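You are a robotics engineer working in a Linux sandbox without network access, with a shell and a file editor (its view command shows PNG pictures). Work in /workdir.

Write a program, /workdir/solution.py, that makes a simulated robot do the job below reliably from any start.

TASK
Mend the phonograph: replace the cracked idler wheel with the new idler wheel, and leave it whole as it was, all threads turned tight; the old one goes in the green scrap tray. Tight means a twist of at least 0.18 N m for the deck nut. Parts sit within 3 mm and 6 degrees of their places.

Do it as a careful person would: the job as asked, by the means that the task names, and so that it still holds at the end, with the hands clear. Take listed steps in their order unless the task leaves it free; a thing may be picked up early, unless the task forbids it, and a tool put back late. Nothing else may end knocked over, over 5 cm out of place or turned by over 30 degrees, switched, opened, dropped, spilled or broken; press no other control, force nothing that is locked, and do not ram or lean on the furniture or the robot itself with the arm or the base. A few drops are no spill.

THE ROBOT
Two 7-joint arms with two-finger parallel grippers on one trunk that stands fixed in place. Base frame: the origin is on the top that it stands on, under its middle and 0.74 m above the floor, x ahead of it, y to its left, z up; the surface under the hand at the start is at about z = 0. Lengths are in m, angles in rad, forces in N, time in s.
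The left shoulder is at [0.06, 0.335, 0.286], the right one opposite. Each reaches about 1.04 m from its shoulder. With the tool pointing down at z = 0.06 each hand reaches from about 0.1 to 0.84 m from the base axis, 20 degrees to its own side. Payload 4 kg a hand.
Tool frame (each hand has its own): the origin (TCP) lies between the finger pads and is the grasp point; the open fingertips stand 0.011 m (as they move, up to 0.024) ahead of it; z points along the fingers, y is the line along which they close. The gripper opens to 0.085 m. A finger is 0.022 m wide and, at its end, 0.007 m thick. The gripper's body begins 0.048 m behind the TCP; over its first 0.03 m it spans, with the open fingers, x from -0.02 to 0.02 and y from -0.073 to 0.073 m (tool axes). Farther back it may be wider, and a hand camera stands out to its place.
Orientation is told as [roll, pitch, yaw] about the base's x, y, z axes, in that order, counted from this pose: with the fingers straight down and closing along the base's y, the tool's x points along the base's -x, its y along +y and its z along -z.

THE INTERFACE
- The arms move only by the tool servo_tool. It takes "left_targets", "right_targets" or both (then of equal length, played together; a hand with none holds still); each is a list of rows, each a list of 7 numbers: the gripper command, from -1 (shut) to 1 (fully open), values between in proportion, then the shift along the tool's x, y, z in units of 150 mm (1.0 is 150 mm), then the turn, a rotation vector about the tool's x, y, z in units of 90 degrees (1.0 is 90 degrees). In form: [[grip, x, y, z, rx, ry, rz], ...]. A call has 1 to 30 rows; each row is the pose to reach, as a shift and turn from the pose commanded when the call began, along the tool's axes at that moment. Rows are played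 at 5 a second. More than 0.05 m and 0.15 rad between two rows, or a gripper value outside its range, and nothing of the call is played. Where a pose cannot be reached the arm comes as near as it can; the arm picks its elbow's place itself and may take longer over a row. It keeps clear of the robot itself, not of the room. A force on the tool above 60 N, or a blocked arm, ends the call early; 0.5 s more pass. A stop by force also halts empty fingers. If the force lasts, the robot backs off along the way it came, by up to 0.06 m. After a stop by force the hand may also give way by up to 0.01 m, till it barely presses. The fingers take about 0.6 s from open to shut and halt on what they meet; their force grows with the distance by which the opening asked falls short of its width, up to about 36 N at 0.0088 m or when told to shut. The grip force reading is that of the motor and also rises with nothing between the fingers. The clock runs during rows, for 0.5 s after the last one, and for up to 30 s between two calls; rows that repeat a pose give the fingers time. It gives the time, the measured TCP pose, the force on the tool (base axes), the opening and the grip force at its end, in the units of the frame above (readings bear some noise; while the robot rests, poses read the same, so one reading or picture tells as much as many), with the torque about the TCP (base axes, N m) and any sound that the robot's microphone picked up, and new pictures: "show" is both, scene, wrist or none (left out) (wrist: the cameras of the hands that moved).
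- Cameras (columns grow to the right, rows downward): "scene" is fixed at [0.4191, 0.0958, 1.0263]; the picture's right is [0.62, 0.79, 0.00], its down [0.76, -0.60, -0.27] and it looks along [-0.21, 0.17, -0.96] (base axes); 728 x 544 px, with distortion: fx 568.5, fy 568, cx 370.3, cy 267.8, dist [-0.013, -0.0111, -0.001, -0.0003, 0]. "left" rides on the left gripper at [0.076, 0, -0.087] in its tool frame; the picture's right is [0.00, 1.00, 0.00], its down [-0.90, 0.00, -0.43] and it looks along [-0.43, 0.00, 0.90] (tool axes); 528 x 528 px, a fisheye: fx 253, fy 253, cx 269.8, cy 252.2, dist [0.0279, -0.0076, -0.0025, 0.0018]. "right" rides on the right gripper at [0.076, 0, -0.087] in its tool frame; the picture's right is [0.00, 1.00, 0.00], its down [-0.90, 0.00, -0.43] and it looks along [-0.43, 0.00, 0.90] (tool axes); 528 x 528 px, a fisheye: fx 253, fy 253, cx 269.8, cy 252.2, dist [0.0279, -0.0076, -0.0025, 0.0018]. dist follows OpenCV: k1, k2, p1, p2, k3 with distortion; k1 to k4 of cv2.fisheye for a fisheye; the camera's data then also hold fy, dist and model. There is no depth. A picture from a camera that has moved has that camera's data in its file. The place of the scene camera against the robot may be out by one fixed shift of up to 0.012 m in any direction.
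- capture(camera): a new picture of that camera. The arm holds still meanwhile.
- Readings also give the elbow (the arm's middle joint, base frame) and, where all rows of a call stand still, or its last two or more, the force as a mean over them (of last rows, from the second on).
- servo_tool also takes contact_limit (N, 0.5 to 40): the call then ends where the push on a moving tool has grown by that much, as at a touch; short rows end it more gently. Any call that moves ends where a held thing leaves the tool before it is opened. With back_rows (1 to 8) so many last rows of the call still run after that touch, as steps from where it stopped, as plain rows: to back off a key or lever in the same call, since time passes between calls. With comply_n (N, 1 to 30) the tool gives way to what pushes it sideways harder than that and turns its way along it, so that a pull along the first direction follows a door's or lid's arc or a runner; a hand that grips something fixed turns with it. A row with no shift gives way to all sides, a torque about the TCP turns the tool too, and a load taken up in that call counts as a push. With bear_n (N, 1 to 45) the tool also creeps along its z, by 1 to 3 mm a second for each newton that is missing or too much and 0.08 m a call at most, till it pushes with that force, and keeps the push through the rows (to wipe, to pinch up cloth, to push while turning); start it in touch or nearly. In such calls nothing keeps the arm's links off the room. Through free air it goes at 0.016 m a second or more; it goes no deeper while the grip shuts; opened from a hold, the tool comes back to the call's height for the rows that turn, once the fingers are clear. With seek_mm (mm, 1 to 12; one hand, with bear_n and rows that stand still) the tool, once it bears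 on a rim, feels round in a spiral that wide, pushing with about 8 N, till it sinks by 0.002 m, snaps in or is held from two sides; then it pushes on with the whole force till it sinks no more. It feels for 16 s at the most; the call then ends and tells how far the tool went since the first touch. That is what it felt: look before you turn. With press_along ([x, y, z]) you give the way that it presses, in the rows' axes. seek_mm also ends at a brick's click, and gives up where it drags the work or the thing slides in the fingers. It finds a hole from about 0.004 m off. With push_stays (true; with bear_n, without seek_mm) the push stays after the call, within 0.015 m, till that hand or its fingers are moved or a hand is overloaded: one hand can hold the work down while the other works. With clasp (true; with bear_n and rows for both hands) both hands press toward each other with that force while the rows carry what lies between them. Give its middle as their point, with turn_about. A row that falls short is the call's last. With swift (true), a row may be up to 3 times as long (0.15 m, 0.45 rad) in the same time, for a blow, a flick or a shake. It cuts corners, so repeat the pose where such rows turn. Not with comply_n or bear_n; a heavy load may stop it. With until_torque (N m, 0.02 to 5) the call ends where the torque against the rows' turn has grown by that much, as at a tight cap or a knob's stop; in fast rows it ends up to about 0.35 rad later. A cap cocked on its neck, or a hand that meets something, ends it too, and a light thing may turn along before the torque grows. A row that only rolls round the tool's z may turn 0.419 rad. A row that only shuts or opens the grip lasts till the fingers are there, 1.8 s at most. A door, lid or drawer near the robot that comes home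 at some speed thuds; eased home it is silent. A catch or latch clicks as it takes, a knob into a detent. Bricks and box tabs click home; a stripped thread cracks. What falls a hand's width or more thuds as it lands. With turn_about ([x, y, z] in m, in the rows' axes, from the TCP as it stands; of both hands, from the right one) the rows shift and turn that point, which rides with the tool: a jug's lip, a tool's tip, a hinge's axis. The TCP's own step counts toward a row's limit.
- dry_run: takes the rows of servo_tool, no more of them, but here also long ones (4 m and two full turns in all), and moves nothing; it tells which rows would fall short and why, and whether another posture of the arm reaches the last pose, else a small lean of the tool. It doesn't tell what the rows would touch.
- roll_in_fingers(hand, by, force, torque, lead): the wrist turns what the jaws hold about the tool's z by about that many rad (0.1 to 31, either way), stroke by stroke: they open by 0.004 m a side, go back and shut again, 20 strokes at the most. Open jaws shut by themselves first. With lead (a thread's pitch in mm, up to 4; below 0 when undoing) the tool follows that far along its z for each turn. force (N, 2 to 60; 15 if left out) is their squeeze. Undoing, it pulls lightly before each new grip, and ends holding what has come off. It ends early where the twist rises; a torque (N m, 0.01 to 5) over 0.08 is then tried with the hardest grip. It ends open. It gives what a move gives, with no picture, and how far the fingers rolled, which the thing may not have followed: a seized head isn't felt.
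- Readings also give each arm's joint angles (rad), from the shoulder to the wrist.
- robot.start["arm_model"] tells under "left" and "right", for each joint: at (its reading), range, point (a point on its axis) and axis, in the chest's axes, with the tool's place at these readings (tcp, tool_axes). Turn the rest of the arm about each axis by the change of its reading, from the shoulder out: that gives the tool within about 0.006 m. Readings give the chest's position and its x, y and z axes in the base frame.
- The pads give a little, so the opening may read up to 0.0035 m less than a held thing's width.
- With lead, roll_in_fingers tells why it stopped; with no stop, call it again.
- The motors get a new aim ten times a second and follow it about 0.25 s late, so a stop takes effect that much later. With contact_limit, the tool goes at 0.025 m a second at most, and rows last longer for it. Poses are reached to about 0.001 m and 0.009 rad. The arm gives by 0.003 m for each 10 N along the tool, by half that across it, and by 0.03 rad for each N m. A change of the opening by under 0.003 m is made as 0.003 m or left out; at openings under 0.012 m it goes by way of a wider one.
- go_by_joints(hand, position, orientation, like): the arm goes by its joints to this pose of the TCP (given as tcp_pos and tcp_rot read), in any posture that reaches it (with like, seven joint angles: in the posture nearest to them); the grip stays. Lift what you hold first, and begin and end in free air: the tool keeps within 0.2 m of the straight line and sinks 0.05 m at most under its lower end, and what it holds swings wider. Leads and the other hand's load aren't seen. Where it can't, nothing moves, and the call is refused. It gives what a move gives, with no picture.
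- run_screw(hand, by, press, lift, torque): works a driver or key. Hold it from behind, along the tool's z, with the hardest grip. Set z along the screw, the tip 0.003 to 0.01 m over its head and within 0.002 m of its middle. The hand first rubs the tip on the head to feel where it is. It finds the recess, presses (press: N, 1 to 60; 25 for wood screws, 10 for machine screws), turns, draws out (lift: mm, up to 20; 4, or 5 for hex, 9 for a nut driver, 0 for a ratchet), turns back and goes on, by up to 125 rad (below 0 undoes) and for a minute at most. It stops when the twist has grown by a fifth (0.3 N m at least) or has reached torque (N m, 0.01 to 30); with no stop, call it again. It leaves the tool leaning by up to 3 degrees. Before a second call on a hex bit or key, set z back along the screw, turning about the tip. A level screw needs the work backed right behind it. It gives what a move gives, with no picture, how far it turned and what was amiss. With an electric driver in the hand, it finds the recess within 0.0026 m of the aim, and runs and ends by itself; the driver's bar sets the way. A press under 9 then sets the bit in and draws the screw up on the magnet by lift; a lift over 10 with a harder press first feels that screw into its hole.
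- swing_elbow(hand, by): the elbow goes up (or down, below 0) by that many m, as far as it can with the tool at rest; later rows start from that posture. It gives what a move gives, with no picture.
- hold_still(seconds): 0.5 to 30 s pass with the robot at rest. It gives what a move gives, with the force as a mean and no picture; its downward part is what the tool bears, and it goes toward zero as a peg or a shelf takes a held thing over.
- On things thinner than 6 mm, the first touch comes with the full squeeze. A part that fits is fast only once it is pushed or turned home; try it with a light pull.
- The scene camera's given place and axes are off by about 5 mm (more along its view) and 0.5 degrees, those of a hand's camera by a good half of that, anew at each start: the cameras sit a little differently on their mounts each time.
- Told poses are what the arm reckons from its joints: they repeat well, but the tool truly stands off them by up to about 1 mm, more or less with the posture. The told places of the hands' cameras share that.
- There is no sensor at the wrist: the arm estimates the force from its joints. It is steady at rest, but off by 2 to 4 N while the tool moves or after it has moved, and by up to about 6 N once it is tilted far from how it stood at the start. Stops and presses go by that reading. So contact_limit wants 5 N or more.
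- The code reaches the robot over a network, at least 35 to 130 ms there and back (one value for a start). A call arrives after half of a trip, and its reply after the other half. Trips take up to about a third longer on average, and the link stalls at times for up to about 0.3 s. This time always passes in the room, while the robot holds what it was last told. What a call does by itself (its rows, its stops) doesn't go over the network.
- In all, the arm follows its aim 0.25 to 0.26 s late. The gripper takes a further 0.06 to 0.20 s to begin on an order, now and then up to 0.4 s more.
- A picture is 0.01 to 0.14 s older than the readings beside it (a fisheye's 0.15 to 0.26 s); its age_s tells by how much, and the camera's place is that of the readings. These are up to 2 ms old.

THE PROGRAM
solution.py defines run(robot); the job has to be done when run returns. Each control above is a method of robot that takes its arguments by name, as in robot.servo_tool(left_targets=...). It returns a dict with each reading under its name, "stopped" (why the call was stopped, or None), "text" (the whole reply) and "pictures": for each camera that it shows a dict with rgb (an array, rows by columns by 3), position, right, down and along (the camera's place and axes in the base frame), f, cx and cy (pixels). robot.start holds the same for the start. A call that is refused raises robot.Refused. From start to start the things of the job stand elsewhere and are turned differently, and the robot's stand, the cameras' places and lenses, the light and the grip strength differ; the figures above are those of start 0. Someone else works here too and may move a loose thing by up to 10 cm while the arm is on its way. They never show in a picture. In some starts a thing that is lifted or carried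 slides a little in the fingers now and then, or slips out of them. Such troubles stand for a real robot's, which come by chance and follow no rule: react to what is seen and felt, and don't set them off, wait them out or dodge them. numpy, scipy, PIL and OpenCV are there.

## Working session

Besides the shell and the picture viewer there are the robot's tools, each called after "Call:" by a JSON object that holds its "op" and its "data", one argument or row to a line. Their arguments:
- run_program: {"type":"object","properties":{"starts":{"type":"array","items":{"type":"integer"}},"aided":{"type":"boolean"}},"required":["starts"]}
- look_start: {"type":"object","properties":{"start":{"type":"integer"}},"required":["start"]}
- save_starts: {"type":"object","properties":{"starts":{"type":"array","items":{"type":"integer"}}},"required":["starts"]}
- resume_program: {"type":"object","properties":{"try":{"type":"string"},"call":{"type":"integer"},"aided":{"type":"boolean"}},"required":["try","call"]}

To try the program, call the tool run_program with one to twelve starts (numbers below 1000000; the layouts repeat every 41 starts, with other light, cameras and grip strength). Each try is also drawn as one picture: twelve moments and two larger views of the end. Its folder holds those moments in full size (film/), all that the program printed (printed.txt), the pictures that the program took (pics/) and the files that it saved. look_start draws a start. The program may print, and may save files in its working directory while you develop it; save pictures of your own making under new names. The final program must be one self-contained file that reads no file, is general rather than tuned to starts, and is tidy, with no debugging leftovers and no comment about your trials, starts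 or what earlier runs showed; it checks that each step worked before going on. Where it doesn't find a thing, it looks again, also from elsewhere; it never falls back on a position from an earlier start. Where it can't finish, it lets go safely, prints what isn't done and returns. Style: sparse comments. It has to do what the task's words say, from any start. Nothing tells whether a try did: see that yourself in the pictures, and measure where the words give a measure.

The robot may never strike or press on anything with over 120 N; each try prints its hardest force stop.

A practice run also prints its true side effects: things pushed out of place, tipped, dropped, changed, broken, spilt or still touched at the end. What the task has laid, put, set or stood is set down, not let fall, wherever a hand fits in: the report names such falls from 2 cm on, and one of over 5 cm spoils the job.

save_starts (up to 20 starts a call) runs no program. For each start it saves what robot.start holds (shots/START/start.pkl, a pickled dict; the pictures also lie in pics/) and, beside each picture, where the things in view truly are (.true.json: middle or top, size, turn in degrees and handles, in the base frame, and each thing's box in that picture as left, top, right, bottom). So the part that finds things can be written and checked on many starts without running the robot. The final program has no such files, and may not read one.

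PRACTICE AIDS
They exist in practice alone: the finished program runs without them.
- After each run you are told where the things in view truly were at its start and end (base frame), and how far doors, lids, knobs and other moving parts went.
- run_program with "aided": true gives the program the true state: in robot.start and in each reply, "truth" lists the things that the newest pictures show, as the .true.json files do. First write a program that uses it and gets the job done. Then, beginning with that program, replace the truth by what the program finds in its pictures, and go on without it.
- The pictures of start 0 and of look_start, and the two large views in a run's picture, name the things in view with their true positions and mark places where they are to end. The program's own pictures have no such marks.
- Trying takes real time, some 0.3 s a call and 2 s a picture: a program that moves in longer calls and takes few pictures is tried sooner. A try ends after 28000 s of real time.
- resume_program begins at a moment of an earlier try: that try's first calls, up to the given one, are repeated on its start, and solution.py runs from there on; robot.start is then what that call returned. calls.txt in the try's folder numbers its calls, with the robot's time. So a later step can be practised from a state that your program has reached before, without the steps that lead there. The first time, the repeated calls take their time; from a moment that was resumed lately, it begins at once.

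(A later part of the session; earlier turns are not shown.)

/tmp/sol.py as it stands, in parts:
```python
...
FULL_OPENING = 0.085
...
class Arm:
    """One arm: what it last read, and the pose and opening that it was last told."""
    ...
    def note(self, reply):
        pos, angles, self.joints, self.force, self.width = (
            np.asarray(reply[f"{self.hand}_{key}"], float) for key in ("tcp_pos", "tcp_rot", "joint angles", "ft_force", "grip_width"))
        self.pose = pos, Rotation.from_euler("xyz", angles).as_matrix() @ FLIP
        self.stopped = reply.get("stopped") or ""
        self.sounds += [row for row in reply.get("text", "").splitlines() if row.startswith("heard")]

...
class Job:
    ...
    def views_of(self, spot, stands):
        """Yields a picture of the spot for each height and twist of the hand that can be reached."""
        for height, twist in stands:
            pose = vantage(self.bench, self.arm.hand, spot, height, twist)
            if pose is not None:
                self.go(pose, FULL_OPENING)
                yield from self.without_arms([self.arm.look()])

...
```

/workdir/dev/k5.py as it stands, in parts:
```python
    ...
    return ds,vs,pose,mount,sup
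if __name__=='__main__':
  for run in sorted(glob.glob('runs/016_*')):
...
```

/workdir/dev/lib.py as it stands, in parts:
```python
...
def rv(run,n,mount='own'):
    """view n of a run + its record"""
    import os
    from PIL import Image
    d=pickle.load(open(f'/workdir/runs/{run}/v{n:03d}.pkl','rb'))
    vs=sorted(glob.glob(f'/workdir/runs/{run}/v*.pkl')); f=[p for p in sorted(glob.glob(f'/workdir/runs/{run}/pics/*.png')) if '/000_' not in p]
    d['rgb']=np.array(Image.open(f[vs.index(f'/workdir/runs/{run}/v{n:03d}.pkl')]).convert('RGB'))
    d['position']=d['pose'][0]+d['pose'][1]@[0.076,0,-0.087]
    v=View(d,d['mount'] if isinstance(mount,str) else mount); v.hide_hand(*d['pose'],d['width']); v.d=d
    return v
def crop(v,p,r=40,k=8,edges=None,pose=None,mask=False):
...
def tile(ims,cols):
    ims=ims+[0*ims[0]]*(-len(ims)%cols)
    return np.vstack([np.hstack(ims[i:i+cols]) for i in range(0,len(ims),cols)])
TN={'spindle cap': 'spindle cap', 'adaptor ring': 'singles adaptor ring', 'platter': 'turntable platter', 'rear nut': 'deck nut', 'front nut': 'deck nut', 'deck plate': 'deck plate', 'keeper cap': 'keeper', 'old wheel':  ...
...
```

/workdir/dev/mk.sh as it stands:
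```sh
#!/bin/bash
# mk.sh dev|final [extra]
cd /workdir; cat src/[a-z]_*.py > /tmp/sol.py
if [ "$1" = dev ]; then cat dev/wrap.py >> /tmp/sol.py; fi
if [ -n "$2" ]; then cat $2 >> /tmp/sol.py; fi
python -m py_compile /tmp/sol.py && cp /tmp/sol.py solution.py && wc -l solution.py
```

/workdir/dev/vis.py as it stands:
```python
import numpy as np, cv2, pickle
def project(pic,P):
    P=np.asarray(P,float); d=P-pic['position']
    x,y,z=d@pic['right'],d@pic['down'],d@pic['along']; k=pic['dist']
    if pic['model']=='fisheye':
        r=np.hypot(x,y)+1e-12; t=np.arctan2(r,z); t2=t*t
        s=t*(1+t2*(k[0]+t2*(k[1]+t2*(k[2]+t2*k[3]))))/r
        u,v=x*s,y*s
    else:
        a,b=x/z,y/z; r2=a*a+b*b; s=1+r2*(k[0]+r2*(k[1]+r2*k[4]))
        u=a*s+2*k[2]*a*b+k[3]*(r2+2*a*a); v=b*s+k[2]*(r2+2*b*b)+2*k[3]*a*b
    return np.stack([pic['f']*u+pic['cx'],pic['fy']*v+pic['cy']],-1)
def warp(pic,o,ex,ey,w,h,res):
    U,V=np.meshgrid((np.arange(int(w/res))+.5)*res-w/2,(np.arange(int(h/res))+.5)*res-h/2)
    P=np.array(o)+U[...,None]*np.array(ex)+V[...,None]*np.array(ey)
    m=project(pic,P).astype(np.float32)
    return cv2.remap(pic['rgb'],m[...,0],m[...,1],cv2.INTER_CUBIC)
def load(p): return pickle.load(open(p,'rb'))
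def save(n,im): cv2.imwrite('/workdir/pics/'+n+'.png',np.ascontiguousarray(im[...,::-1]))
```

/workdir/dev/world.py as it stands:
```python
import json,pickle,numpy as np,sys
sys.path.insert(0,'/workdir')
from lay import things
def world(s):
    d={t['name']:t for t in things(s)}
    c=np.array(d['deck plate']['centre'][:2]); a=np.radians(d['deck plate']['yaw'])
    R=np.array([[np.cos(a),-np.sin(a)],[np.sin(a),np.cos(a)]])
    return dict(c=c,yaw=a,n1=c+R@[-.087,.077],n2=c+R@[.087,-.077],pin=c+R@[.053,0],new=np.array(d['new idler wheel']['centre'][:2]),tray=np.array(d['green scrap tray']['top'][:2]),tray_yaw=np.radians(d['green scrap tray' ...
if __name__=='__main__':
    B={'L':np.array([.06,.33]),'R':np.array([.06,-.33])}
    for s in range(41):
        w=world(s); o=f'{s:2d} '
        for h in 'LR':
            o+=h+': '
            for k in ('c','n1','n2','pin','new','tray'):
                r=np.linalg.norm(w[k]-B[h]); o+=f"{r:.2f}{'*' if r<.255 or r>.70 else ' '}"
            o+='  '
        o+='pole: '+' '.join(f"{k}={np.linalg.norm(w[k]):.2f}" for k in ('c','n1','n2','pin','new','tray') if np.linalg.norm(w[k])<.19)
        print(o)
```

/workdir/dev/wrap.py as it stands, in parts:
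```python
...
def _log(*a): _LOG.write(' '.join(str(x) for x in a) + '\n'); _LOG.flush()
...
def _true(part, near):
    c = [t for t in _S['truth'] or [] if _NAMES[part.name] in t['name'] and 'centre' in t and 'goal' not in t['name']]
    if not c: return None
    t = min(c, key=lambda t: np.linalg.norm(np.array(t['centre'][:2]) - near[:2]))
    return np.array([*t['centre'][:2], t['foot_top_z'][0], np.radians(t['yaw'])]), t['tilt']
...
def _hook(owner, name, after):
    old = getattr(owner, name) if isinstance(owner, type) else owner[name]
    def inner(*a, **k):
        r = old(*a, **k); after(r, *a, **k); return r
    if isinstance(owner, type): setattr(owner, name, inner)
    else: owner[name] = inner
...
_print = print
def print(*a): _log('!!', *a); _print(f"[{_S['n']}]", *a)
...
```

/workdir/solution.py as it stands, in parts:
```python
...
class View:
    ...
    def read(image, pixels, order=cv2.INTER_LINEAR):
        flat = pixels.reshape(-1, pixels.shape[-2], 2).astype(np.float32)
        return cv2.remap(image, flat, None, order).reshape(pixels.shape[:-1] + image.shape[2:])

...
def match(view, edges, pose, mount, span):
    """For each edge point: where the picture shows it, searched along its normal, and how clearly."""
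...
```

View /workdir/pics/r.png

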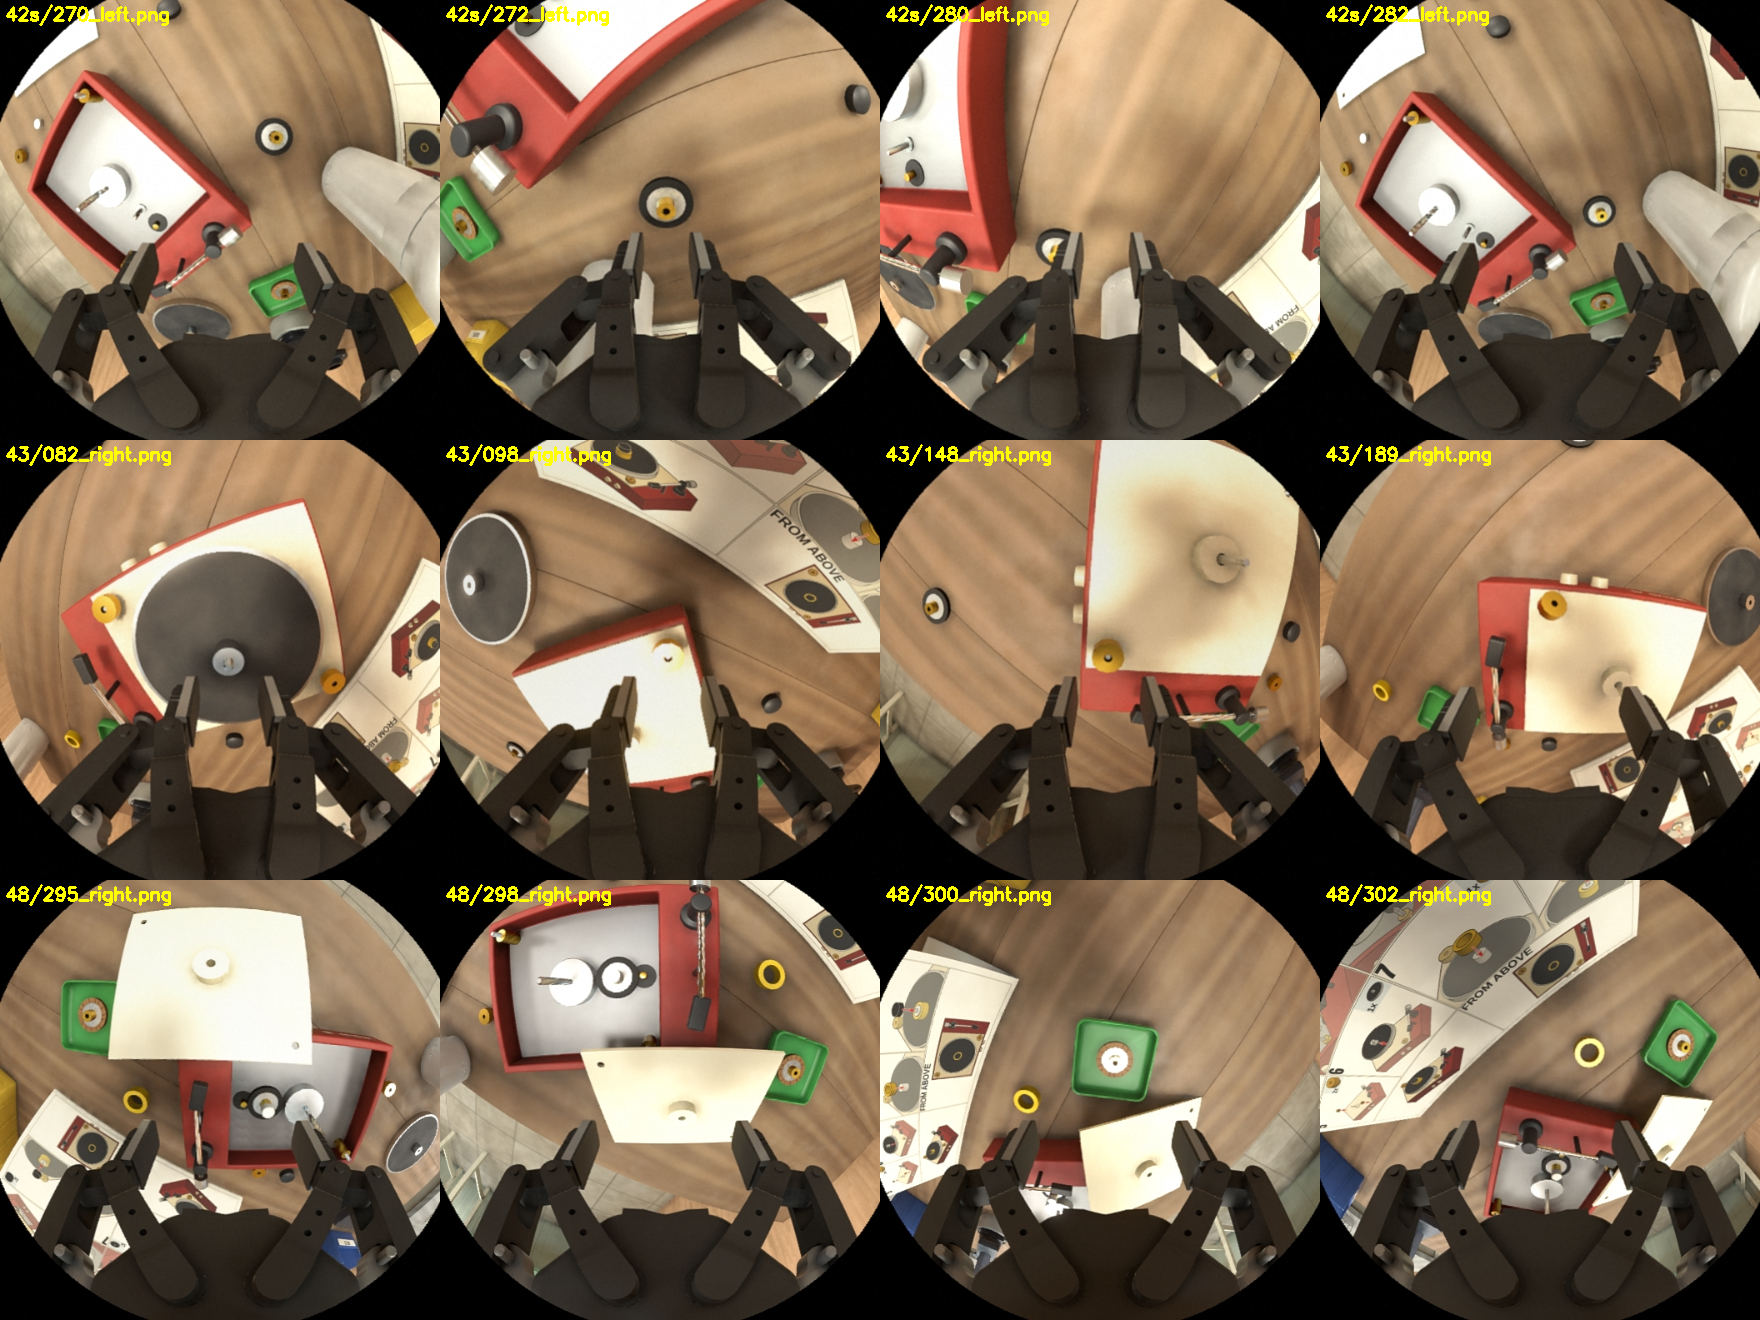

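```bash
cd /workdir; python - <<'E'
import pickle,glob
d=pickle.load(open(sorted(glob.glob('runs/022_start8/v*.pkl'))[20],'rb'))
for t in d['truth'][:4]: print(t)
E
cat > dev/x_drop.py <<'E'

# ---- induced drops (practice only)
_D = dict(armed=False, rng=None, left=DROPS, k=0)
def _after_take(r, job, part, plan):
    if _D['rng'] is None: _D['rng'] = np.random.default_rng(int(abs(job.robot.start['left_joint angles'][0]) * 1e4 + job.robot.start['pictures']['scene']['rgb'].sum()) + SEED)
    _D['armed'] = _D['left'] > 0 and _D['rng'].random() < CHANCE.get(part.name, CHANCE['*']) and not part.__dict__.get('dropped') == plan.goal
    if _D['armed']: part.dropped = plan.goal
_hook(Job, 'take', _after_take)
_play = Arm.play
def _play_drop(self, poses, **o):
    job = _S['job']
    if _D['armed'] and job.held is not None and self is job.arm and len(poses) > 4:
        _D['armed'] = False; _D['left'] -= 1; rng = _D['rng']
        k = 0 if rng.random() < 0.15 else int(rng.integers(1, min(len(poses) - 3, 13)))
        (pos, rot), rows = self.aim, []
        for i, self.aim in enumerate(poses[:k + 2]):
            rows.append([2 * (job.held.width + 0.012) / FULL_OPENING - 1 if i >= k else -1, *(self.aim[0] - pos) @ rot / 0.15, *Rotation.from_matrix(rot.T @ self.aim[1]).as_rotvec() / (np.pi / 2)])
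        self.note(self.robot.servo_tool(**{f"{self.hand}_targets": np.array(rows).tolist()}))
        self.aim = self.pose; _play(self, [self.aim]); self.stopped = 'the held thing left the tool'
        _log('## DROP', job.held.name, 'row', k, 'of', len(poses)); _print('DROP', job.held.name, end='; ')
        return False
    return _play(self, poses, **o)
Arm.play = _play_drop
E
cat > dev/x_data.py <<'E'
_search = Job.search
def _search_data(job, part, around):
    bench, arm = job.bench, job.arm
    part.seated, part.pose = False, None
    first = _S['n']
    for view in job.views_of(around, [(0.2, 0.0)]): pass
    t = _true(part, around)
    if t is not None:
        for k, (dx, dy, h, tw) in enumerate([(0.06, 0, 0.16, 0.0), (-0.03, 0.05, 0.16, 1.6), (-0.03, -0.05, 0.16, -1.6)]):
            for view in job.views_of(t[0][:3] + [dx, dy, 0], [(h + 0.04 * (part.is_plate or part.radius > 0.05), tw)]): pass
        t = _true(part, around) or t
    _log('## FELL', part.name, first, _S['n'], 'around', around, t and (t[0].round(3).tolist(), t[1])); _print('z', t and round(t[0][2], 3), 'tilt', t and t[1])
    return _search(job, part, around)
Job.search = _search_data
E
(echo "DROPS, SEED, CHANCE = 9, 1, {'*': 0.6, 'spindle cap': 0.35, 'adaptor ring': 0.35, 'platter': 0.35, 'rear nut': 0.3, 'front nut': 0.3}"; cat dev/x_drop.py dev/x_data.py) > /tmp/x.py; dev/mk.sh dev /tmp/x.py
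```

```text
{'name': 'phonograph case', 'centre': [0.495, 0.187, 0.053], 'size': [0.27, 0.21, 0.105], 'yaw': 179.0, 'tilt': 0, 'foot_top_z': [0.0, 0.105]}
{'name': 'new idler wheel', 'centre': [0.635, 0.022, 0.009], 'size': [0.048, 0.048, 0.018], 'yaw': -144.0, 'tilt': 0, 'foot_top_z': [0.0, 0.018]}
{'name': 'deck plate', 'centre': [0.519, 0.181, 0.064], 'size': [0.21, 0.19, 0.018], 'yaw': 179.0, 'tilt': 0, 'foot_top_z': [0.055, 0.073]}
{'name': 'turntable platter', 'centre': [0.235, 0.076, 0.017], 'size': [0.17, 0.17, 0.034], 'yaw': 147.0, 'tilt': 0, 'foot_top_z': [0.0, 0.034]}
1818 solution.py
```

Call:
{"op": "run_program", "data": {
  "starts": [100,101,102,103,104,105,106,107,108,109,110,111],
  "aided": true
}}

```text
start 100: the program ran to its end; ended at 550 s after 258 calls; force stops 0; side effects: none; picture: runs/025_start100/film.png
truly, at the start (base frame, m): phonograph case middle [0.446, 0.045, 0.053], turned -152.0 degrees; new idler wheel middle [0.672, 0.06, 0.009], turned 95.0 degrees; deck plate middle [0.471, 0.052, 0.064], turned -152.0 degrees; turntable platter middle [0.471, 0.052, 0.079], turned -152.0 degrees; singles adaptor ring middle [0.471, 0.052, 0.086], turned -152.0 degrees; deck nut middle [0.584, 0.025, 0.067], turned -152.0 degrees; deck nut middle [0.358, 0.08, 0.067], turned -152.0 degrees; spindle cap middle [0.471, 0.052, 0.104], turned -152.0 degrees; green scrap tray top [0.174, 0.09, 0.004], turned -19.0 degrees; leaflet middle [0.511, -0.312, 0.133], turned 177.0 degrees; scrap tray middle [0.174, 0.09, 0.011], turned 161.0 degrees
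truly, at the end (base frame, m): phonograph case middle [0.446, 0.045, 0.053], turned -152.0 degrees; new idler wheel middle [0.587, 0.041, 0.074], turned 96.0 degrees; deck plate middle [0.169, -0.128, 0.009], turned -121.0 degrees; turntable platter middle [0.667, 0.232, 0.017], turned -122.0 degrees; singles adaptor ring middle [0.501, 0.277, 0.008], turned -126.0 degrees; idler keeper cap middle [0.425, 0.292, 0.005], turned -120.0 degrees; deck nut middle [0.336, 0.188, 0.008], turned -51.0 degrees; deck nut middle [0.472, 0.217, 0.008], turned -66.0 degrees; spindle cap middle [0.41, 0.233, 0.008], turned -128.0 degrees; cracked idler wheel middle [0.178, 0.093, 0.013], turned 146.0 degrees; green scrap tray top [0.174, 0.09, 0.004], turned -19.0 degrees
DROP deck plate; [165] Trying again: the deck plate is no longer in the hand.
z 0.0 tilt 0
DROP new wheel; [228] Trying again: the new wheel is no longer in the hand.
z 0.052 tilt 28
[257] Stopped: the new wheel is not to be seen. Not done: new wheel to the seat, keeper cap to the seat, deck plate to the seat, front nut to the seat, rear nut to the seat, platter to the seat, adaptor ring to the seat, spindle cap to the seat
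end 549.5 s 258 calls, cpu 26

start 101: the program ran to its end; ended at 892 s after 483 calls; force stops 0; side effects: rp idler old was dropped, not set down; picture: runs/025_start101/film.png
truly, at the start (base frame, m): phonograph case middle [0.411, 0.155, 0.053], turned 147.0 degrees; new idler wheel middle [0.637, 0.104, 0.009], turned 49.0 degrees; deck plate middle [0.429, 0.137, 0.064], turned 147.0 degrees; turntable platter middle [0.429, 0.137, 0.079], turned 147.0 degrees; singles adaptor ring middle [0.429, 0.137, 0.086], turned 147.0 degrees; deck nut middle [0.461, 0.026, 0.067], turned 147.0 degrees; deck nut middle [0.397, 0.249, 0.067], turned 147.0 degrees; spindle cap middle [0.429, 0.137, 0.104], turned 147.0 degrees; green scrap tray top [0.151, 0.045, 0.004], turned 36.0 degrees; leaflet middle [0.416, -0.201, 0.133], turned 175.0 degrees; scrap tray middle [0.151, 0.045, 0.011], turned -144.0 degrees
truly, at the end (base frame, m): phonograph case middle [0.41, 0.155, 0.053], turned 147.0 degrees; new idler wheel middle [0.637, 0.104, 0.009], turned 49.0 degrees; deck plate middle [0.729, 0.225, 0.009], turned 156.0 degrees; turntable platter middle [0.715, -0.013, 0.017], turned 160.0 degrees; singles adaptor ring middle [0.309, 0.002, 0.008], turned 146.0 degrees; idler keeper cap middle [0.473, 0.302, 0.005], turned -178.0 degrees; deck nut middle [0.55, -0.014, 0.008], turned -102.0 degrees; deck nut middle [0.369, -0.029, 0.008], turned -140.0 degrees; spindle cap middle [0.55, 0.286, 0.008], turned 168.0 degrees; cracked idler wheel middle [0.239, -0.052, 0.009], turned 157.0 degrees; green scrap tray top [0.151, 0.045, 0.004], turned 36.0 degrees; leaflet middle [0.416, -0.201, 0.133], turned 175.0 degrees
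DROP adaptor ring; [64] Trying again: the adaptor ring is no longer in the hand.
z 0.0 tilt 0
DROP platter; [101] Trying again: the platter is no longer in the hand.
z 0.0 tilt 0
DROP front nut; [226] Trying again: the front nut is no longer in the hand.
z 0.065 tilt 0
DROP keeper cap; [300] Trying again: the keeper cap is no longer in the hand.
z 0.045 tilt 0
DROP old wheel; [338] Trying again: the old wheel is no longer in the hand.
z 0.0 tilt 180
z 0.0 tilt 180
[367] Trying again: the old wheel had to be sought.
z 0.0 tilt 180
[381] Trying again: the old wheel had to be sought.
z 0.0 tilt 180
[395] Trying again: the old wheel had to be sought.
z 0.0 tilt 180
[409] Trying again: the old wheel had to be sought.
z 0.0 tilt 180
[423] Trying again: the old wheel had to be sought.
z 0.0 tilt 180
[437] Trying again: the old wheel had to be sought.
z 0.0 tilt 180
[451] Trying again: the old wheel had to be sought.
z 0.0 tilt 180
[466] Trying again: the old wheel had to be sought.
z 0.0 tilt 180
[480] Trying again: the old wheel had to be sought.
[482] Stopped: the old wheel could not be brought to the tray. Not done: old wheel to the tray, new wheel to the seat, keeper cap to the seat, deck plate to the seat, front nut to the seat, rear nut to the seat, platter to the seat, adaptor ring to the seat, spindle cap to the seat
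end 891.9 s 483 calls, cpu 37

start 102: the program ran to its end; ended at 762 s after 331 calls; force stops 0; side effects: none; picture: runs/025_start102/film.png
truly, at the start (base frame, m): phonograph case middle [0.438, 0.091, 0.053], turned -175.0 degrees; new idler wheel middle [0.458, -0.103, 0.009], turned 82.0 degrees; deck plate middle [0.464, 0.088, 0.064], turned -175.0 degrees; turntable platter middle [0.464, 0.088, 0.079], turned -175.0 degrees; singles adaptor ring middle [0.464, 0.088, 0.086], turned -175.0 degrees; deck nut middle [0.557, 0.019, 0.067], turned -175.0 degrees; deck nut middle [0.371, 0.158, 0.067], turned -175.0 degrees; spindle cap middle [0.464, 0.088, 0.104], turned -175.0 degrees; green scrap tray top [0.146, 0.048, 0.004], turned 27.0 degrees; leaflet middle [0.405, -0.288, 0.133], turned 171.0 degrees
truly, at the end (base frame, m): phonograph case middle [0.439, 0.092, 0.053], turned -175.0 degrees; new idler wheel middle [0.458, -0.103, 0.009], turned 82.0 degrees; deck plate middle [0.659, 0.116, 0.039], turned -175.0 degrees; turntable platter middle [0.704, -0.076, 0.017], turned -167.0 degrees; singles adaptor ring middle [0.524, 0.284, 0.008], turned -142.0 degrees; idler keeper cap middle [0.411, 0.084, 0.049], turned -175.0 degrees; deck nut middle [0.194, 0.208, 0.008], turned -36.0 degrees; deck nut middle [0.555, -0.121, 0.008], turned -134.0 degrees; spindle cap middle [0.419, 0.276, 0.008], turned 33.0 degrees; cracked idler wheel middle [0.411, 0.084, 0.034], turned -175.0 degrees
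DROP spindle cap; [51] Trying again: the spindle cap is no longer in the hand.
z 0.0 tilt 180
DROP adaptor ring; [85] Trying again: the adaptor ring is no longer in the hand.
z 0.0 tilt 0
DROP platter; [122] Trying again: the platter is no longer in the hand.
z 0.062 tilt 0
DROP deck plate; [236] Trying again: the deck plate is no longer in the hand.
z 0.0 tilt 17
z 0.0 tilt 17
[283] Trying again: the deck plate had to be sought.
z 0.0 tilt 17
[297] Trying again: the deck plate had to be sought.
z 0.0 tilt 17
[330] Stopped: the deck plate is not to be seen. Not done: deck plate to the table, keeper cap to the table, old wheel to the tray, new wheel to the seat, keeper cap to the seat, deck plate to the seat, front nut to the seat, rear nut to the seat, platter to the seat, adaptor ring to the seat, spindle cap to the seat
end 762.3 s 331 calls, cpu 87

start 103: the program ran to its end; ended at 201 s after 95 calls; force stops 0; side effects: none; picture: runs/025_start103/film.png
truly, at the start (base frame, m): phonograph case middle [0.283, -0.278, 0.053], turned 88.0 degrees; new idler wheel middle [0.003, -0.439, 0.009], turned 169.0 degrees; deck plate middle [0.277, -0.302, 0.064], turned 88.0 degrees; turntable platter middle [0.277, -0.302, 0.079], turned 88.0 degrees; singles adaptor ring middle [0.277, -0.302, 0.086], turned 88.0 degrees; deck nut middle [0.197, -0.386, 0.067], turned 88.0 degrees; deck nut middle [0.357, -0.218, 0.067], turned 88.0 degrees; spindle cap middle [0.277, -0.302, 0.104], turned 88.0 degrees; green scrap tray top [0.055, -0.175, 0.004], turned -122.0 degrees
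truly, at the end (base frame, m): phonograph case middle [0.283, -0.278, 0.053], turned 88.0 degrees; new idler wheel middle [0.003, -0.439, 0.009], turned 169.0 degrees; deck plate middle [0.277, -0.302, 0.064], turned 88.0 degrees; turntable platter middle [0.277, -0.302, 0.079], turned 88.0 degrees; singles adaptor ring middle [0.282, -0.298, 0.098], turned 97.0 degrees; deck nut middle [0.197, -0.386, 0.067], turned 88.0 degrees; deck nut middle [0.358, -0.218, 0.067], turned 88.0 degrees; spindle cap middle [0.157, -0.678, 0.008], turned 8.0 degrees; green scrap tray top [0.055, -0.175, 0.004], turned -122.0 degrees
DROP adaptor ring; [63] Trying again: the adaptor ring is no longer in the hand.
z 0.075 tilt 37
[94] Stopped: the adaptor ring is not to be seen. Not done: adaptor ring to the table, platter to the table, rear nut to the table, front nut to the table, deck plate to the table, keeper cap to the table, old wheel to the tray, new wheel to the seat, keeper cap to the seat, deck plate to the seat, front nut to the seat, rear nut to the seat, platter to the seat, adaptor ring to the seat, spindle cap to the seat
end 201.4 s 95 calls, cpu 17

start 104: the program ran to its end; ended at 298 s after 162 calls; force stops 0; side effects: none; picture: runs/025_start104/film.png
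truly, at the start (base frame, m): phonograph case middle [0.293, -0.179, 0.053], turned -79.0 degrees; new idler wheel middle [0.266, 0.045, 0.009], turned 132.0 degrees; deck plate middle [0.293, -0.154, 0.064], turned -79.0 degrees; turntable platter middle [0.293, -0.154, 0.079], turned -79.0 degrees; singles adaptor ring middle [0.293, -0.154, 0.086], turned -79.0 degrees; deck nut middle [0.352, -0.053, 0.067], turned -79.0 degrees; deck nut middle [0.235, -0.254, 0.067], turned -79.0 degrees; spindle cap middle [0.293, -0.154, 0.104], turned -79.0 degrees; green scrap tray top [0.304, -0.429, 0.004], turned 95.0 degrees; scrap tray middle [0.304, -0.429, 0.011], turned -85.0 degrees; leaflet middle [0.599, -0.333, 0.133], turned -84.0 degrees; parts bin middle [0.53, -0.75, 0.063], turned -90.0 degrees; parts bin middle [0.53, 0.29, 0.063], turned -90.0 degrees
truly, at the end (base frame, m): phonograph case middle [0.293, -0.179, 0.053], turned -79.0 degrees; new idler wheel middle [0.266, 0.045, 0.009], turned 132.0 degrees; deck plate middle [0.293, -0.154, 0.064], turned -79.0 degrees; turntable platter middle [0.293, -0.154, 0.079], turned -79.0 degrees; singles adaptor ring middle [0.294, -0.154, 0.086], turned -78.0 degrees; deck nut middle [0.352, -0.053, 0.067], turned -79.0 degrees; deck nut middle [0.235, -0.254, 0.067], turned -79.0 degrees; spindle cap middle [0.356, -0.177, 0.086], turned -134.0 degrees; green scrap tray top [0.304, -0.429, 0.004], turned 95.0 degrees
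DROP spindle cap; [51] Trying again: the spindle cap is no longer in the hand.
z 0.078 tilt 180
[82] Trying again: the fingers missed the spindle cap.
[93] Trying again: the fingers missed the spindle cap.
[100] Trying again: the fingers missed the spindle cap.
[111] Trying again: the fingers missed the spindle cap.
[120] Trying again: the fingers missed the spindle cap.
[131] Trying again: the fingers missed the spindle cap.
[142] Trying again: the fingers missed the spindle cap.
[150] Trying again: the fingers missed the spindle cap.
[159] Trying again: the fingers missed the spindle cap.
[161] Stopped: the spindle cap could not be brought to the table. Not done: spindle cap to the table, adaptor ring to the table, platter to the table, rear nut to the table, front nut to the table, deck plate to the table, keeper cap to the table, old wheel to the tray, new wheel to the seat, keeper cap to the seat, deck plate to the seat, front nut to the seat, rear nut to the seat, platter to the seat, adaptor ring to the seat, spindle cap to the seat
end 298.2 s 162 calls, cpu 19

start 105: the program ran to its end; ended at 475 s after 232 calls; force stops 0; side effects: none; picture: runs/025_start105/film.png
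truly, at the start (base frame, m): phonograph case middle [0.435, -0.069, 0.053], turned -172.0 degrees; new idler wheel middle [0.672, 0.037, 0.009], turned -110.0 degrees; deck plate middle [0.461, -0.071, 0.064], turned -172.0 degrees; turntable platter middle [0.461, -0.071, 0.079], turned -172.0 degrees; singles adaptor ring middle [0.461, -0.071, 0.086], turned -172.0 degrees; deck nut middle [0.557, -0.135, 0.067], turned -172.0 degrees; deck nut middle [0.364, -0.006, 0.067], turned -172.0 degrees; spindle cap middle [0.461, -0.071, 0.104], turned -172.0 degrees; green scrap tray top [0.377, 0.18, 0.004], turned 109.0 degrees; leaflet middle [0.388, -0.348, 0.133], turned 177.0 degrees; scrap tray middle [0.377, 0.18, 0.011], turned -71.0 degrees
truly, at the end (base frame, m): phonograph case middle [0.435, -0.069, 0.053], turned -172.0 degrees; new idler wheel middle [0.672, 0.037, 0.009], turned -110.0 degrees; deck plate middle [0.461, -0.071, 0.064], turned -172.0 degrees; turntable platter middle [0.461, -0.071, 0.079], turned -172.0 degrees; singles adaptor ring middle [0.461, -0.071, 0.086], turned -172.0 degrees; deck nut middle [0.557, -0.135, 0.067], turned -172.0 degrees; deck nut middle [0.364, -0.006, 0.067], turned -172.0 degrees; spindle cap middle [0.171, -0.058, 0.014], turned -54.0 degrees; green scrap tray top [0.377, 0.18, 0.004], turned 109.0 degrees; leaflet middle [0.388, -0.348, 0.133], turned 177.0 degrees
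DROP spindle cap; [47] Trying again: the spindle cap is no longer in the hand.
z -0.005 tilt 84
z -0.005 tilt 84
[75] Trying again: the spindle cap had to be sought.
z -0.005 tilt 84
[95] Trying again: the spindle cap had to be sought.
z -0.005 tilt 84
[113] Trying again: the spindle cap had to be sought.
z -0.005 tilt 84
[129] Trying again: the spindle cap had to be sought.
z -0.005 tilt 84
[149] Trying again: the spindle cap had to be sought.
z -0.005 tilt 84
[167] Trying again: the spindle cap had to be sought.
z -0.005 tilt 84
[188] Trying again: the spindle cap had to be sought.
z -0.005 tilt 84
[208] Trying again: the spindle cap had to be sought.
z -0.005 tilt 84
[229] Trying again: the spindle cap had to be sought.
[231] Stopped: the spindle cap could not be brought to the table. Not done: spindle cap to the table, adaptor ring to the table, platter to the table, rear nut to the table, front nut to the table, deck plate to the table, keeper cap to the table, old wheel to the tray, new wheel to the seat, keeper cap to the seat, deck plate to the seat, front nut to the seat, rear nut to the seat, platter to the seat, adaptor ring to the seat, spindle cap to the seat
end 475.2 s 232 calls, cpu 39

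start 106: the program ran to its end; ended at 1042 s after 526 calls; force stops 0; side effects: none; picture: runs/025_start106/film.png
truly, at the start (base frame, m): phonograph case middle [0.457, -0.081, 0.053], turned 173.0 degrees; new idler wheel middle [0.614, 0.118, 0.009], turned -154.0 degrees; deck plate middle [0.481, -0.089, 0.064], turned 173.0 degrees; turntable platter middle [0.481, -0.089, 0.079], turned 173.0 degrees; singles adaptor ring middle [0.481, -0.089, 0.086], turned 173.0 degrees; deck nut middle [0.558, -0.176, 0.067], turned 173.0 degrees; deck nut middle [0.404, -0.002, 0.067], turned 173.0 degrees; spindle cap middle [0.481, -0.089, 0.104], turned 173.0 degrees; green scrap tray top [0.405, 0.139, 0.004], turned 62.0 degrees; leaflet middle [0.439, -0.333, 0.133], turned -176.0 degrees; scrap tray middle [0.405, 0.139, 0.011], turned -118.0 degrees
truly, at the end (base frame, m): phonograph case middle [0.456, -0.082, 0.053], turned 173.0 degrees; new idler wheel middle [0.427, -0.084, 0.034], turned -176.0 degrees; deck plate middle [0.479, -0.09, 0.064], turned 173.0 degrees; turntable platter middle [0.48, -0.09, 0.079], turned 174.0 degrees; singles adaptor ring middle [0.48, -0.089, 0.086], turned 173.0 degrees; idler keeper cap middle [0.427, -0.083, 0.049], turned 173.0 degrees; deck nut middle [0.557, -0.177, 0.066], turned -36.0 degrees; deck nut middle [0.403, -0.003, 0.067], turned -6.0 degrees; spindle cap middle [0.48, -0.09, 0.104], turned 174.0 degrees; cracked idler wheel middle [0.404, 0.141, 0.013], turned -166.0 degrees; green scrap tray top [0.405, 0.139, 0.004], turned 62.0 degrees; leaflet middle [0.439, -0.333, 0.133], turned -176.0 degrees
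DROP front nut; [147] Trying again: the front nut is no longer in the hand.
z 0.055 tilt 0
[285] Trying again: the deck plate is not where it was.
DROP front nut; [314] Trying again: the front nut is no longer in the hand.
z 0.055 tilt 180
DROP platter; [448] Trying again: the platter is no longer in the hand.
z 0.0 tilt 0
end 1041.6 s 526 calls, cpu 26

start 107: the program ran to its end; ended at 332 s after 153 calls; force stops 0; side effects: none; picture: runs/025_start107/film.png
truly, at the start (base frame, m): phonograph case middle [0.341, -0.04, 0.053], turned -178.0 degrees; new idler wheel middle [0.583, -0.022, 0.009], turned 51.0 degrees; deck plate middle [0.366, -0.044, 0.064], turned -178.0 degrees; turntable platter middle [0.366, -0.044, 0.079], turned -178.0 degrees; singles adaptor ring middle [0.366, -0.044, 0.086], turned -178.0 degrees; deck nut middle [0.456, -0.118, 0.067], turned -178.0 degrees; deck nut middle [0.277, 0.03, 0.067], turned -178.0 degrees; spindle cap middle [0.366, -0.044, 0.104], turned -178.0 degrees; green scrap tray top [0.116, 0.133, 0.004], turned -1.0 degrees; leaflet middle [0.404, -0.321, 0.133], turned 178.0 degrees; scrap tray middle [0.116, 0.133, 0.011], turned 179.0 degrees
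truly, at the end (base frame, m): phonograph case middle [0.341, -0.04, 0.053], turned -178.0 degrees; new idler wheel middle [0.583, -0.022, 0.009], turned 51.0 degrees; deck plate middle [0.366, -0.045, 0.064], turned -178.0 degrees; turntable platter middle [0.306, 0.195, 0.017], turned -156.0 degrees; singles adaptor ring middle [0.425, 0.286, 0.008], turned -116.0 degrees; deck nut middle [0.435, 0.072, 0.008], turned 82.0 degrees; deck nut middle [0.277, 0.03, 0.067], turned -178.0 degrees; spindle cap middle [0.126, -0.105, 0.008], turned 152.0 degrees; green scrap tray top [0.116, 0.133, 0.004], turned -1.0 degrees
DROP adaptor ring; [66] Trying again: the adaptor ring is no longer in the hand.
z 0.0 tilt 0
DROP rear nut; [139] Trying again: the rear nut is no longer in the hand.
z 0.0 tilt 180
[152] Stopped: no hand can bring the rear nut to the table. Not done: rear nut to the table, front nut to the table, deck plate to the table, keeper cap to the table, old wheel to the tray, new wheel to the seat, keeper cap to the seat, deck plate to the seat, front nut to the seat, rear nut to the seat, platter to the seat, adaptor ring to the seat, spindle cap to the seat
end 331.8 s 153 calls, cpu 13

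start 108: the program ran to its end; ended at 508 s after 238 calls; force stops 0; side effects: none; picture: runs/025_start108/film.png
truly, at the start (base frame, m): phonograph case middle [0.213, -0.039, 0.053], turned -4.0 degrees; new idler wheel middle [0.014, -0.154, 0.009], turned 127.0 degrees; deck plate middle [0.189, -0.032, 0.064], turned -4.0 degrees; turntable platter middle [0.189, -0.032, 0.079], turned -4.0 degrees; singles adaptor ring middle [0.189, -0.032, 0.086], turned -4.0 degrees; deck nut middle [0.108, 0.052, 0.067], turned -4.0 degrees; deck nut middle [0.27, -0.115, 0.067], turned -4.0 degrees; spindle cap middle [0.189, -0.032, 0.104], turned -4.0 degrees; green scrap tray top [0.489, -0.022, 0.004], turned -174.0 degrees; leaflet middle [0.345, 0.205, 0.133], turned 3.0 degrees; scrap tray middle [0.489, -0.022, 0.011], turned 6.0 degrees; parts bin middle [0.75, 0.23, 0.063], turned 0.0 degrees
truly, at the end (base frame, m): phonograph case middle [0.212, -0.037, 0.053], turned -5.0 degrees; new idler wheel middle [0.014, -0.154, 0.009], turned 127.0 degrees; deck plate middle [0.293, -0.286, 0.009], turned 92.0 degrees; turntable platter middle [0.503, -0.197, 0.017], turned 17.0 degrees; singles adaptor ring middle [0.624, 0.012, 0.008], turned 31.0 degrees; idler keeper cap middle [0.263, -0.09, 0.027], turned 21.0 degrees; deck nut middle [0.138, -0.183, 0.012], turned -103.0 degrees; deck nut middle [0.398, -0.045, 0.008], turned 138.0 degrees; spindle cap middle [0.398, -0.107, 0.008], turned 44.0 degrees; cracked idler wheel middle [0.241, -0.034, 0.034], turned -5.0 degrees; green scrap tray top [0.489, -0.022, 0.004], turned -174.0 degrees; leaflet middle [0.345, 0.205, 0.133], turned 3.0 degrees
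DROP deck plate; [187] Trying again: the deck plate is no longer in the hand.
z 0.0 tilt 0
DROP keeper cap; [225] Trying again: the keeper cap is no longer in the hand.
z 0.022 tilt 0
[237] Stopped: no hand can bring the keeper cap to the table. Not done: keeper cap to the table, old wheel to the tray, new wheel to the seat, keeper cap to the seat, deck plate to the seat, front nut to the seat, rear nut to the seat, platter to the seat, adaptor ring to the seat, spindle cap to the seat
end 507.6 s 238 calls, cpu 19

start 109: the program ran to its end; ended at 533 s after 253 calls; force stops 0; side effects: none; picture: runs/025_start109/film.png
truly, at the start (base frame, m): phonograph case middle [0.277, -0.133, 0.053], turned -96.0 degrees; new idler wheel middle [0.009, -0.211, 0.009], turned 2.0 degrees; deck plate middle [0.285, -0.109, 0.064], turned -96.0 degrees; turntable platter middle [0.285, -0.109, 0.079], turned -96.0 degrees; singles adaptor ring middle [0.285, -0.109, 0.086], turned -96.0 degrees; deck nut middle [0.37, -0.03, 0.067], turned -96.0 degrees; deck nut middle [0.199, -0.187, 0.067], turned -96.0 degrees; spindle cap middle [0.285, -0.109, 0.104], turned -96.0 degrees; green scrap tray top [0.27, -0.431, 0.004], turned 112.0 degrees; leaflet middle [0.537, -0.309, 0.133], turned -94.0 degrees; scrap tray middle [0.27, -0.431, 0.011], turned -68.0 degrees; parts bin middle [0.53, -0.75, 0.063], turned -90.0 degrees; parts bin middle [0.53, 0.29, 0.063], turned -90.0 degrees
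truly, at the end (base frame, m): 
DROP adaptor ring; [57] Trying again: the adaptor ring is no longer in the hand.
z 0.0 tilt 0
DROP platter; [95] Trying again: the platter is no longer in the hand.
z 0.0 tilt 0
DROP front nut; [217] Trying again: the front nut is no longer in the hand.
z 0.0 tilt 0
[244] Trying again: the front nut is no longer in the hand.
z None tilt None
[252] Stopped: no hand can bring the front nut to the table. Not done: front nut to the table, deck plate to the table, keeper cap to the table, old wheel to the tray, new wheel to the seat, keeper cap to the seat, deck plate to the seat, front nut to the seat, rear nut to the seat, platter to the seat, adaptor ring to the seat, spindle cap to the seat
end 532.8 s 253 calls, cpu 17

start 110: the program ran to its end; ended at 563 s after 257 calls; force stops 0; side effects: rp idler old was dropped, not set down; picture: runs/025_start110/film.png
truly, at the start (base frame, m): phonograph case middle [0.441, 0.076, 0.053], turned 158.0 degrees; new idler wheel middle [0.714, 0.198, 0.009], turned -67.0 degrees; deck plate middle [0.462, 0.062, 0.064], turned 158.0 degrees; turntable platter middle [0.462, 0.062, 0.079], turned 158.0 degrees; singles adaptor ring middle [0.462, 0.062, 0.086], turned 158.0 degrees; deck nut middle [0.514, -0.042, 0.067], turned 158.0 degrees; deck nut middle [0.411, 0.166, 0.067], turned 158.0 degrees; spindle cap middle [0.462, 0.062, 0.104], turned 158.0 degrees; green scrap tray top [0.175, 0.033, 0.004], turned 4.0 degrees; leaflet middle [0.378, -0.246, 0.133], turned 173.0 degrees; scrap tray middle [0.175, 0.033, 0.011], turned -176.0 degrees
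truly, at the end (base frame, m): phonograph case middle [0.44, 0.077, 0.053], turned 158.0 degrees; new idler wheel middle [0.714, 0.198, 0.009], turned -67.0 degrees; deck plate middle [0.567, 0.286, 0.009], turned 144.0 degrees; turntable platter middle [0.702, 0.063, 0.017], turned 165.0 degrees; singles adaptor ring middle [0.343, -0.058, 0.008], turned 112.0 degrees; idler keeper cap middle [0.162, -0.058, 0.005], turned 128.0 degrees; deck nut middle [0.268, -0.057, 0.008], turned -129.0 degrees; deck nut middle [0.417, 0.347, 0.008], turned -64.0 degrees; spindle cap middle [0.372, 0.303, 0.008], turned -178.0 degrees; cracked idler wheel middle [0.386, 0.039, 0.034], turned 53.0 degrees; green scrap tray top [0.175, 0.033, 0.004], turned 4.0 degrees
DROP deck plate; [168] Trying again: the deck plate is no longer in the hand.
z 0.0 tilt 0
[185] Trying again: the deck plate is not where it was.
DROP old wheel; [228] Trying again: the old wheel is no longer in the hand.
z 0.009 tilt 146
[256] Stopped: the old wheel is not to be seen. Not done: old wheel to the tray, new wheel to the seat, keeper cap to the seat, deck plate to the seat, front nut to the seat, rear nut to the seat, platter to the seat, adaptor ring to the seat, spindle cap to the seat
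end 562.8 s 257 calls, cpu 34

start 111: the program ran to its end; ended at 843 s after 315 calls; force stops 0; side effects: none; picture: runs/025_start111/film.png
truly, at the start (base frame, m): phonograph case middle [0.293, 0.302, 0.053], turned -96.0 degrees; new idler wheel middle [0.194, 0.559, 0.009], turned -80.0 degrees; deck plate middle [0.301, 0.326, 0.064], turned -96.0 degrees; turntable platter middle [0.301, 0.326, 0.079], turned -96.0 degrees; singles adaptor ring middle [0.301, 0.326, 0.086], turned -96.0 degrees; deck nut middle [0.387, 0.404, 0.067], turned -96.0 degrees; deck nut middle [0.215, 0.248, 0.067], turned -96.0 degrees; spindle cap middle [0.301, 0.326, 0.104], turned -96.0 degrees; green scrap tray top [0.181, 0.04, 0.004], turned 124.0 degrees; leaflet middle [0.563, 0.139, 0.133], turned -99.0 degrees; scrap tray middle [0.181, 0.04, 0.011], turned -56.0 degrees; parts bin middle [0.58, 0.74, 0.063], turned -90.0 degrees
truly, at the end (base frame, m): phonograph case middle [0.293, 0.301, 0.053], turned -96.0 degrees; new idler wheel middle [0.194, 0.559, 0.009], turned -80.0 degrees; deck plate middle [0.315, 0.572, 0.021], turned -90.0 degrees; turntable platter middle [0.482, 0.521, 0.017], turned -73.0 degrees; singles adaptor ring middle [0.315, -0.035, 0.008], turned -146.0 degrees; idler keeper cap middle [0.295, 0.273, 0.049], turned -96.0 degrees; deck nut middle [0.361, -0.123, 0.008], turned 102.0 degrees; spindle cap middle [0.331, 0.071, 0.008], turned -141.0 degrees; cracked idler wheel middle [0.295, 0.273, 0.034], turned -96.0 degrees; green scrap tray top [0.181, 0.04, 0.004], turned 124.0 degrees; leaflet middle [0.563, 0.139, 0.133], turned -99.0 degrees
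DROP deck plate; [177] Trying again: the deck plate is no longer in the hand.
z 0.0 tilt 5
z 0.0 tilt 5
[221] Trying again: the deck plate had to be sought.
[230] Trying again: the fingers meet something at the deck plate.
z 0.0 tilt 5
[252] Trying again: the deck plate had to be sought.
z 0.0 tilt 5
[272] Trying again: the deck plate had to be sought.
z 0.0 tilt 5
[292] Trying again: the deck plate had to be sought.
z 0.0 tilt 5
[312] Trying again: the deck plate had to be sought.
[314] Stopped: no hand can bring the deck plate to the table. Not done: deck plate to the table, keeper cap to the table, old wheel to the tray, new wheel to the seat, keeper cap to the seat, deck plate to the seat, front nut to the seat, rear nut to the seat, platter to the seat, adaptor ring to the seat, spindle cap to the seat
end 843.0 s 315 calls, cpu 178
```

```bash
cd /workdir; cp dev/final_v1.py solution.py; cat > dev/fell.py <<'E'
exec(open('/workdir/dev/lib.py').read())
import re,os
def cases(pat):
    out=[]
    for f in sorted(glob.glob(f'/workdir/runs/{pat}/log.txt')):
        run=f.split('/')[-2]; last=None
        for l in open(f):
            m=re.match(r'## FELL (.*?) (\d+) (\d+) around \[(.*?)\] (.*)',l)
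            if not m or m.group(5).strip()=='None': continue
            t=eval(m.group(5))
            if last and last[0]==m.group(1) and np.linalg.norm(np.array(t[0][:2])-last[1][0][:2])<0.004: continue
            last=m.group(1),t
            ns=[n for n in range(int(m.group(2))+1,int(m.group(3))+1) if os.path.exists(f'/workdir/runs/{run}/v{n:03d}.pkl')]
            out.append(dict(run=run,name=m.group(1),ns=ns,around=np.array(m.group(4).split(),float),true=np.array(t[0]),tilt=t[1]))
    return out
def tcentre(c):
    for n in c['ns'][::-1]:
        d=pickle.load(open(f"/workdir/runs/{c['run']}/v{n:03d}.pkl",'rb'))
        k=[t for t in d['truth'] or [] if TN[c['name']] in t['name'] and 'centre' in t and 'goal' not in t['name'] and np.linalg.norm(np.array(t['centre'][:2])-c['true'][:2])<0.01]
        if k: return np.array(k[0]['centre'])
if __name__=='__main__':
    ims=[]
    for c in cases(sys.argv[1]):
        p=tcentre(c); print(c['run'],c['name'],c['ns'],'off',(1e3*(p-c['around'][:3])[:2]).round(),p,c['tilt'])
        if c['tilt']==0 and c['run'][-3:] not in('108',): continue
        for n in c['ns'][1:4]:
            big=c['name'] in('deck plate','platter'); v=rv(c['run'],n)
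            im=crop(v,p,150 if big else 50,1 if big else 3); cv2.putText(im,f"{c['run'][-3:]} {c['name']} {c['tilt']}",(3,14),0,0.5,(0,0,255),1); ims.append(im)
    save(tile(ims,6),'fell')
E
grep -n "def save" -A4 dev/vis.py; python dev/fell.py '025_*'
```

```text
19:def save(n,im): cv2.imwrite('/workdir/pics/'+n+'.png',np.ascontiguousarray(im[...,::-1]))
025_start100 deck plate [169, 171, 173, 175] off [-10.   2.] [ 0.16 -0.13  0.01] 0
025_start100 new wheel [232, 234, 236, 238] off [37. 11.] [0.59 0.04 0.07] 28
025_start101 adaptor ring [68, 70, 72, 74] off [15.  8.] [0.34 0.03 0.01] 0
025_start101 platter [105, 107, 109, 111] off [-13.   7.] [ 0.71 -0.    0.02] 0
025_start101 front nut [231, 233, 235, 237] off [-4. 18.] [0.4  0.25 0.07] 0
025_start101 keeper cap [304, 306, 308, 310] off [-27. -24.] [0.38 0.17 0.05] 0
025_start101 old wheel [342, 344, 346, 348] off [ -11. -122.] [ 0.24 -0.05  0.01] 180
025_start102 spindle cap [55, 57, 59, 61] off [-39.  -9.] [0.41 0.27 0.01] 180
025_start102 adaptor ring [89, 91, 93, 95] off [  3. -43.] [0.52 0.24 0.01] 0
025_start102 platter [126, 128, 130, 132] off [-26.   8.] [0.46 0.09 0.08] 0
025_start102 deck plate [240, 242, 244, 247] off [ 39. -14.] [0.66 0.12 0.04] 17
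025_start103 adaptor ring [67, 69, 71, 75] off [ 32. -18.] [ 0.28 -0.3   0.1 ] 37
025_start104 spindle cap [55, 57, 59, 61] off [ 6. 23.] [ 0.36 -0.18  0.09] 180
025_start105 spindle cap [51, 53, 55, 57] off [-49.   2.] [ 0.17 -0.06  0.01] 84
025_start106 front nut [152, 154, 156, 158] off [8. 3.] [0.34 0.   0.06] 0
025_start106 front nut [318, 320, 322, 324] off [-18.  15.] [0.35 0.01 0.06] 180
025_start106 platter [452, 454, 456, 458] off [32. -5.] [ 0.7  -0.1   0.02] 0
025_start107 adaptor ring [70, 72, 74, 76] off [ 7. -6.] [0.45 0.17 0.01] 0
025_start107 rear nut [144, 146, 148, 150] off [-15.  12.] [0.43 0.07 0.01] 180
025_start108 deck plate [191, 193, 195, 197] off [-12.  36.] [ 0.27 -0.26  0.01] 0
025_start108 keeper cap [229, 231, 233, 235] off [ 23. -60.] [ 0.26 -0.09  0.03] 0
025_start109 adaptor ring [61, 63, 65, 67] off [-7. -6.] [ 0.14 -0.01  0.01] 0
025_start109 platter [99, 101, 103, 105] off [4. 4.] [0.51 0.06 0.02] 0
025_start109 front nut [222, 224, 226, 228] off [-3. -8.] [ 0.43 -0.06  0.01] 0
025_start110 deck plate [172, 174, 176, 178] off [ 72. 193.] [0.57 0.3  0.01] 0
025_start110 old wheel [232, 234, 236, 238] off [ 36. -11.] [0.39 0.04 0.03] 146
025_start111 deck plate [181, 183, 185, 187] off [-35. 121.] [0.32 0.57 0.02] 5Traceback (most recent call last):
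  File "/workdir/dev/fell.py", line 29, in <module>
    save(tile(ims,6),'fell')
    ~~~~^^^^^^^^^^^^^^^^^^^^
  File "/workdir/dev/vis.py", line 19, in save
    def save(n,im): cv2.imwrite('/workdir/pics/'+n+'.png',np.ascontiguousarray(im[...,::-1]))
                                ~~~~~~~~~~~~~~~~^~
numpy._core._exceptions._UFuncNoLoopError: ufunc 'add' did not contain a loop with signature matching types (dtype('<U14'), dtype('uint8')) -> None
```

```bash
cd /workdir; sed -i "s/save(tile(ims,6),'fell')/save('fell',tile(ims,6))/" dev/fell.py; python dev/fell.py '025_*' >/dev/null
```

```text
(no output)
```

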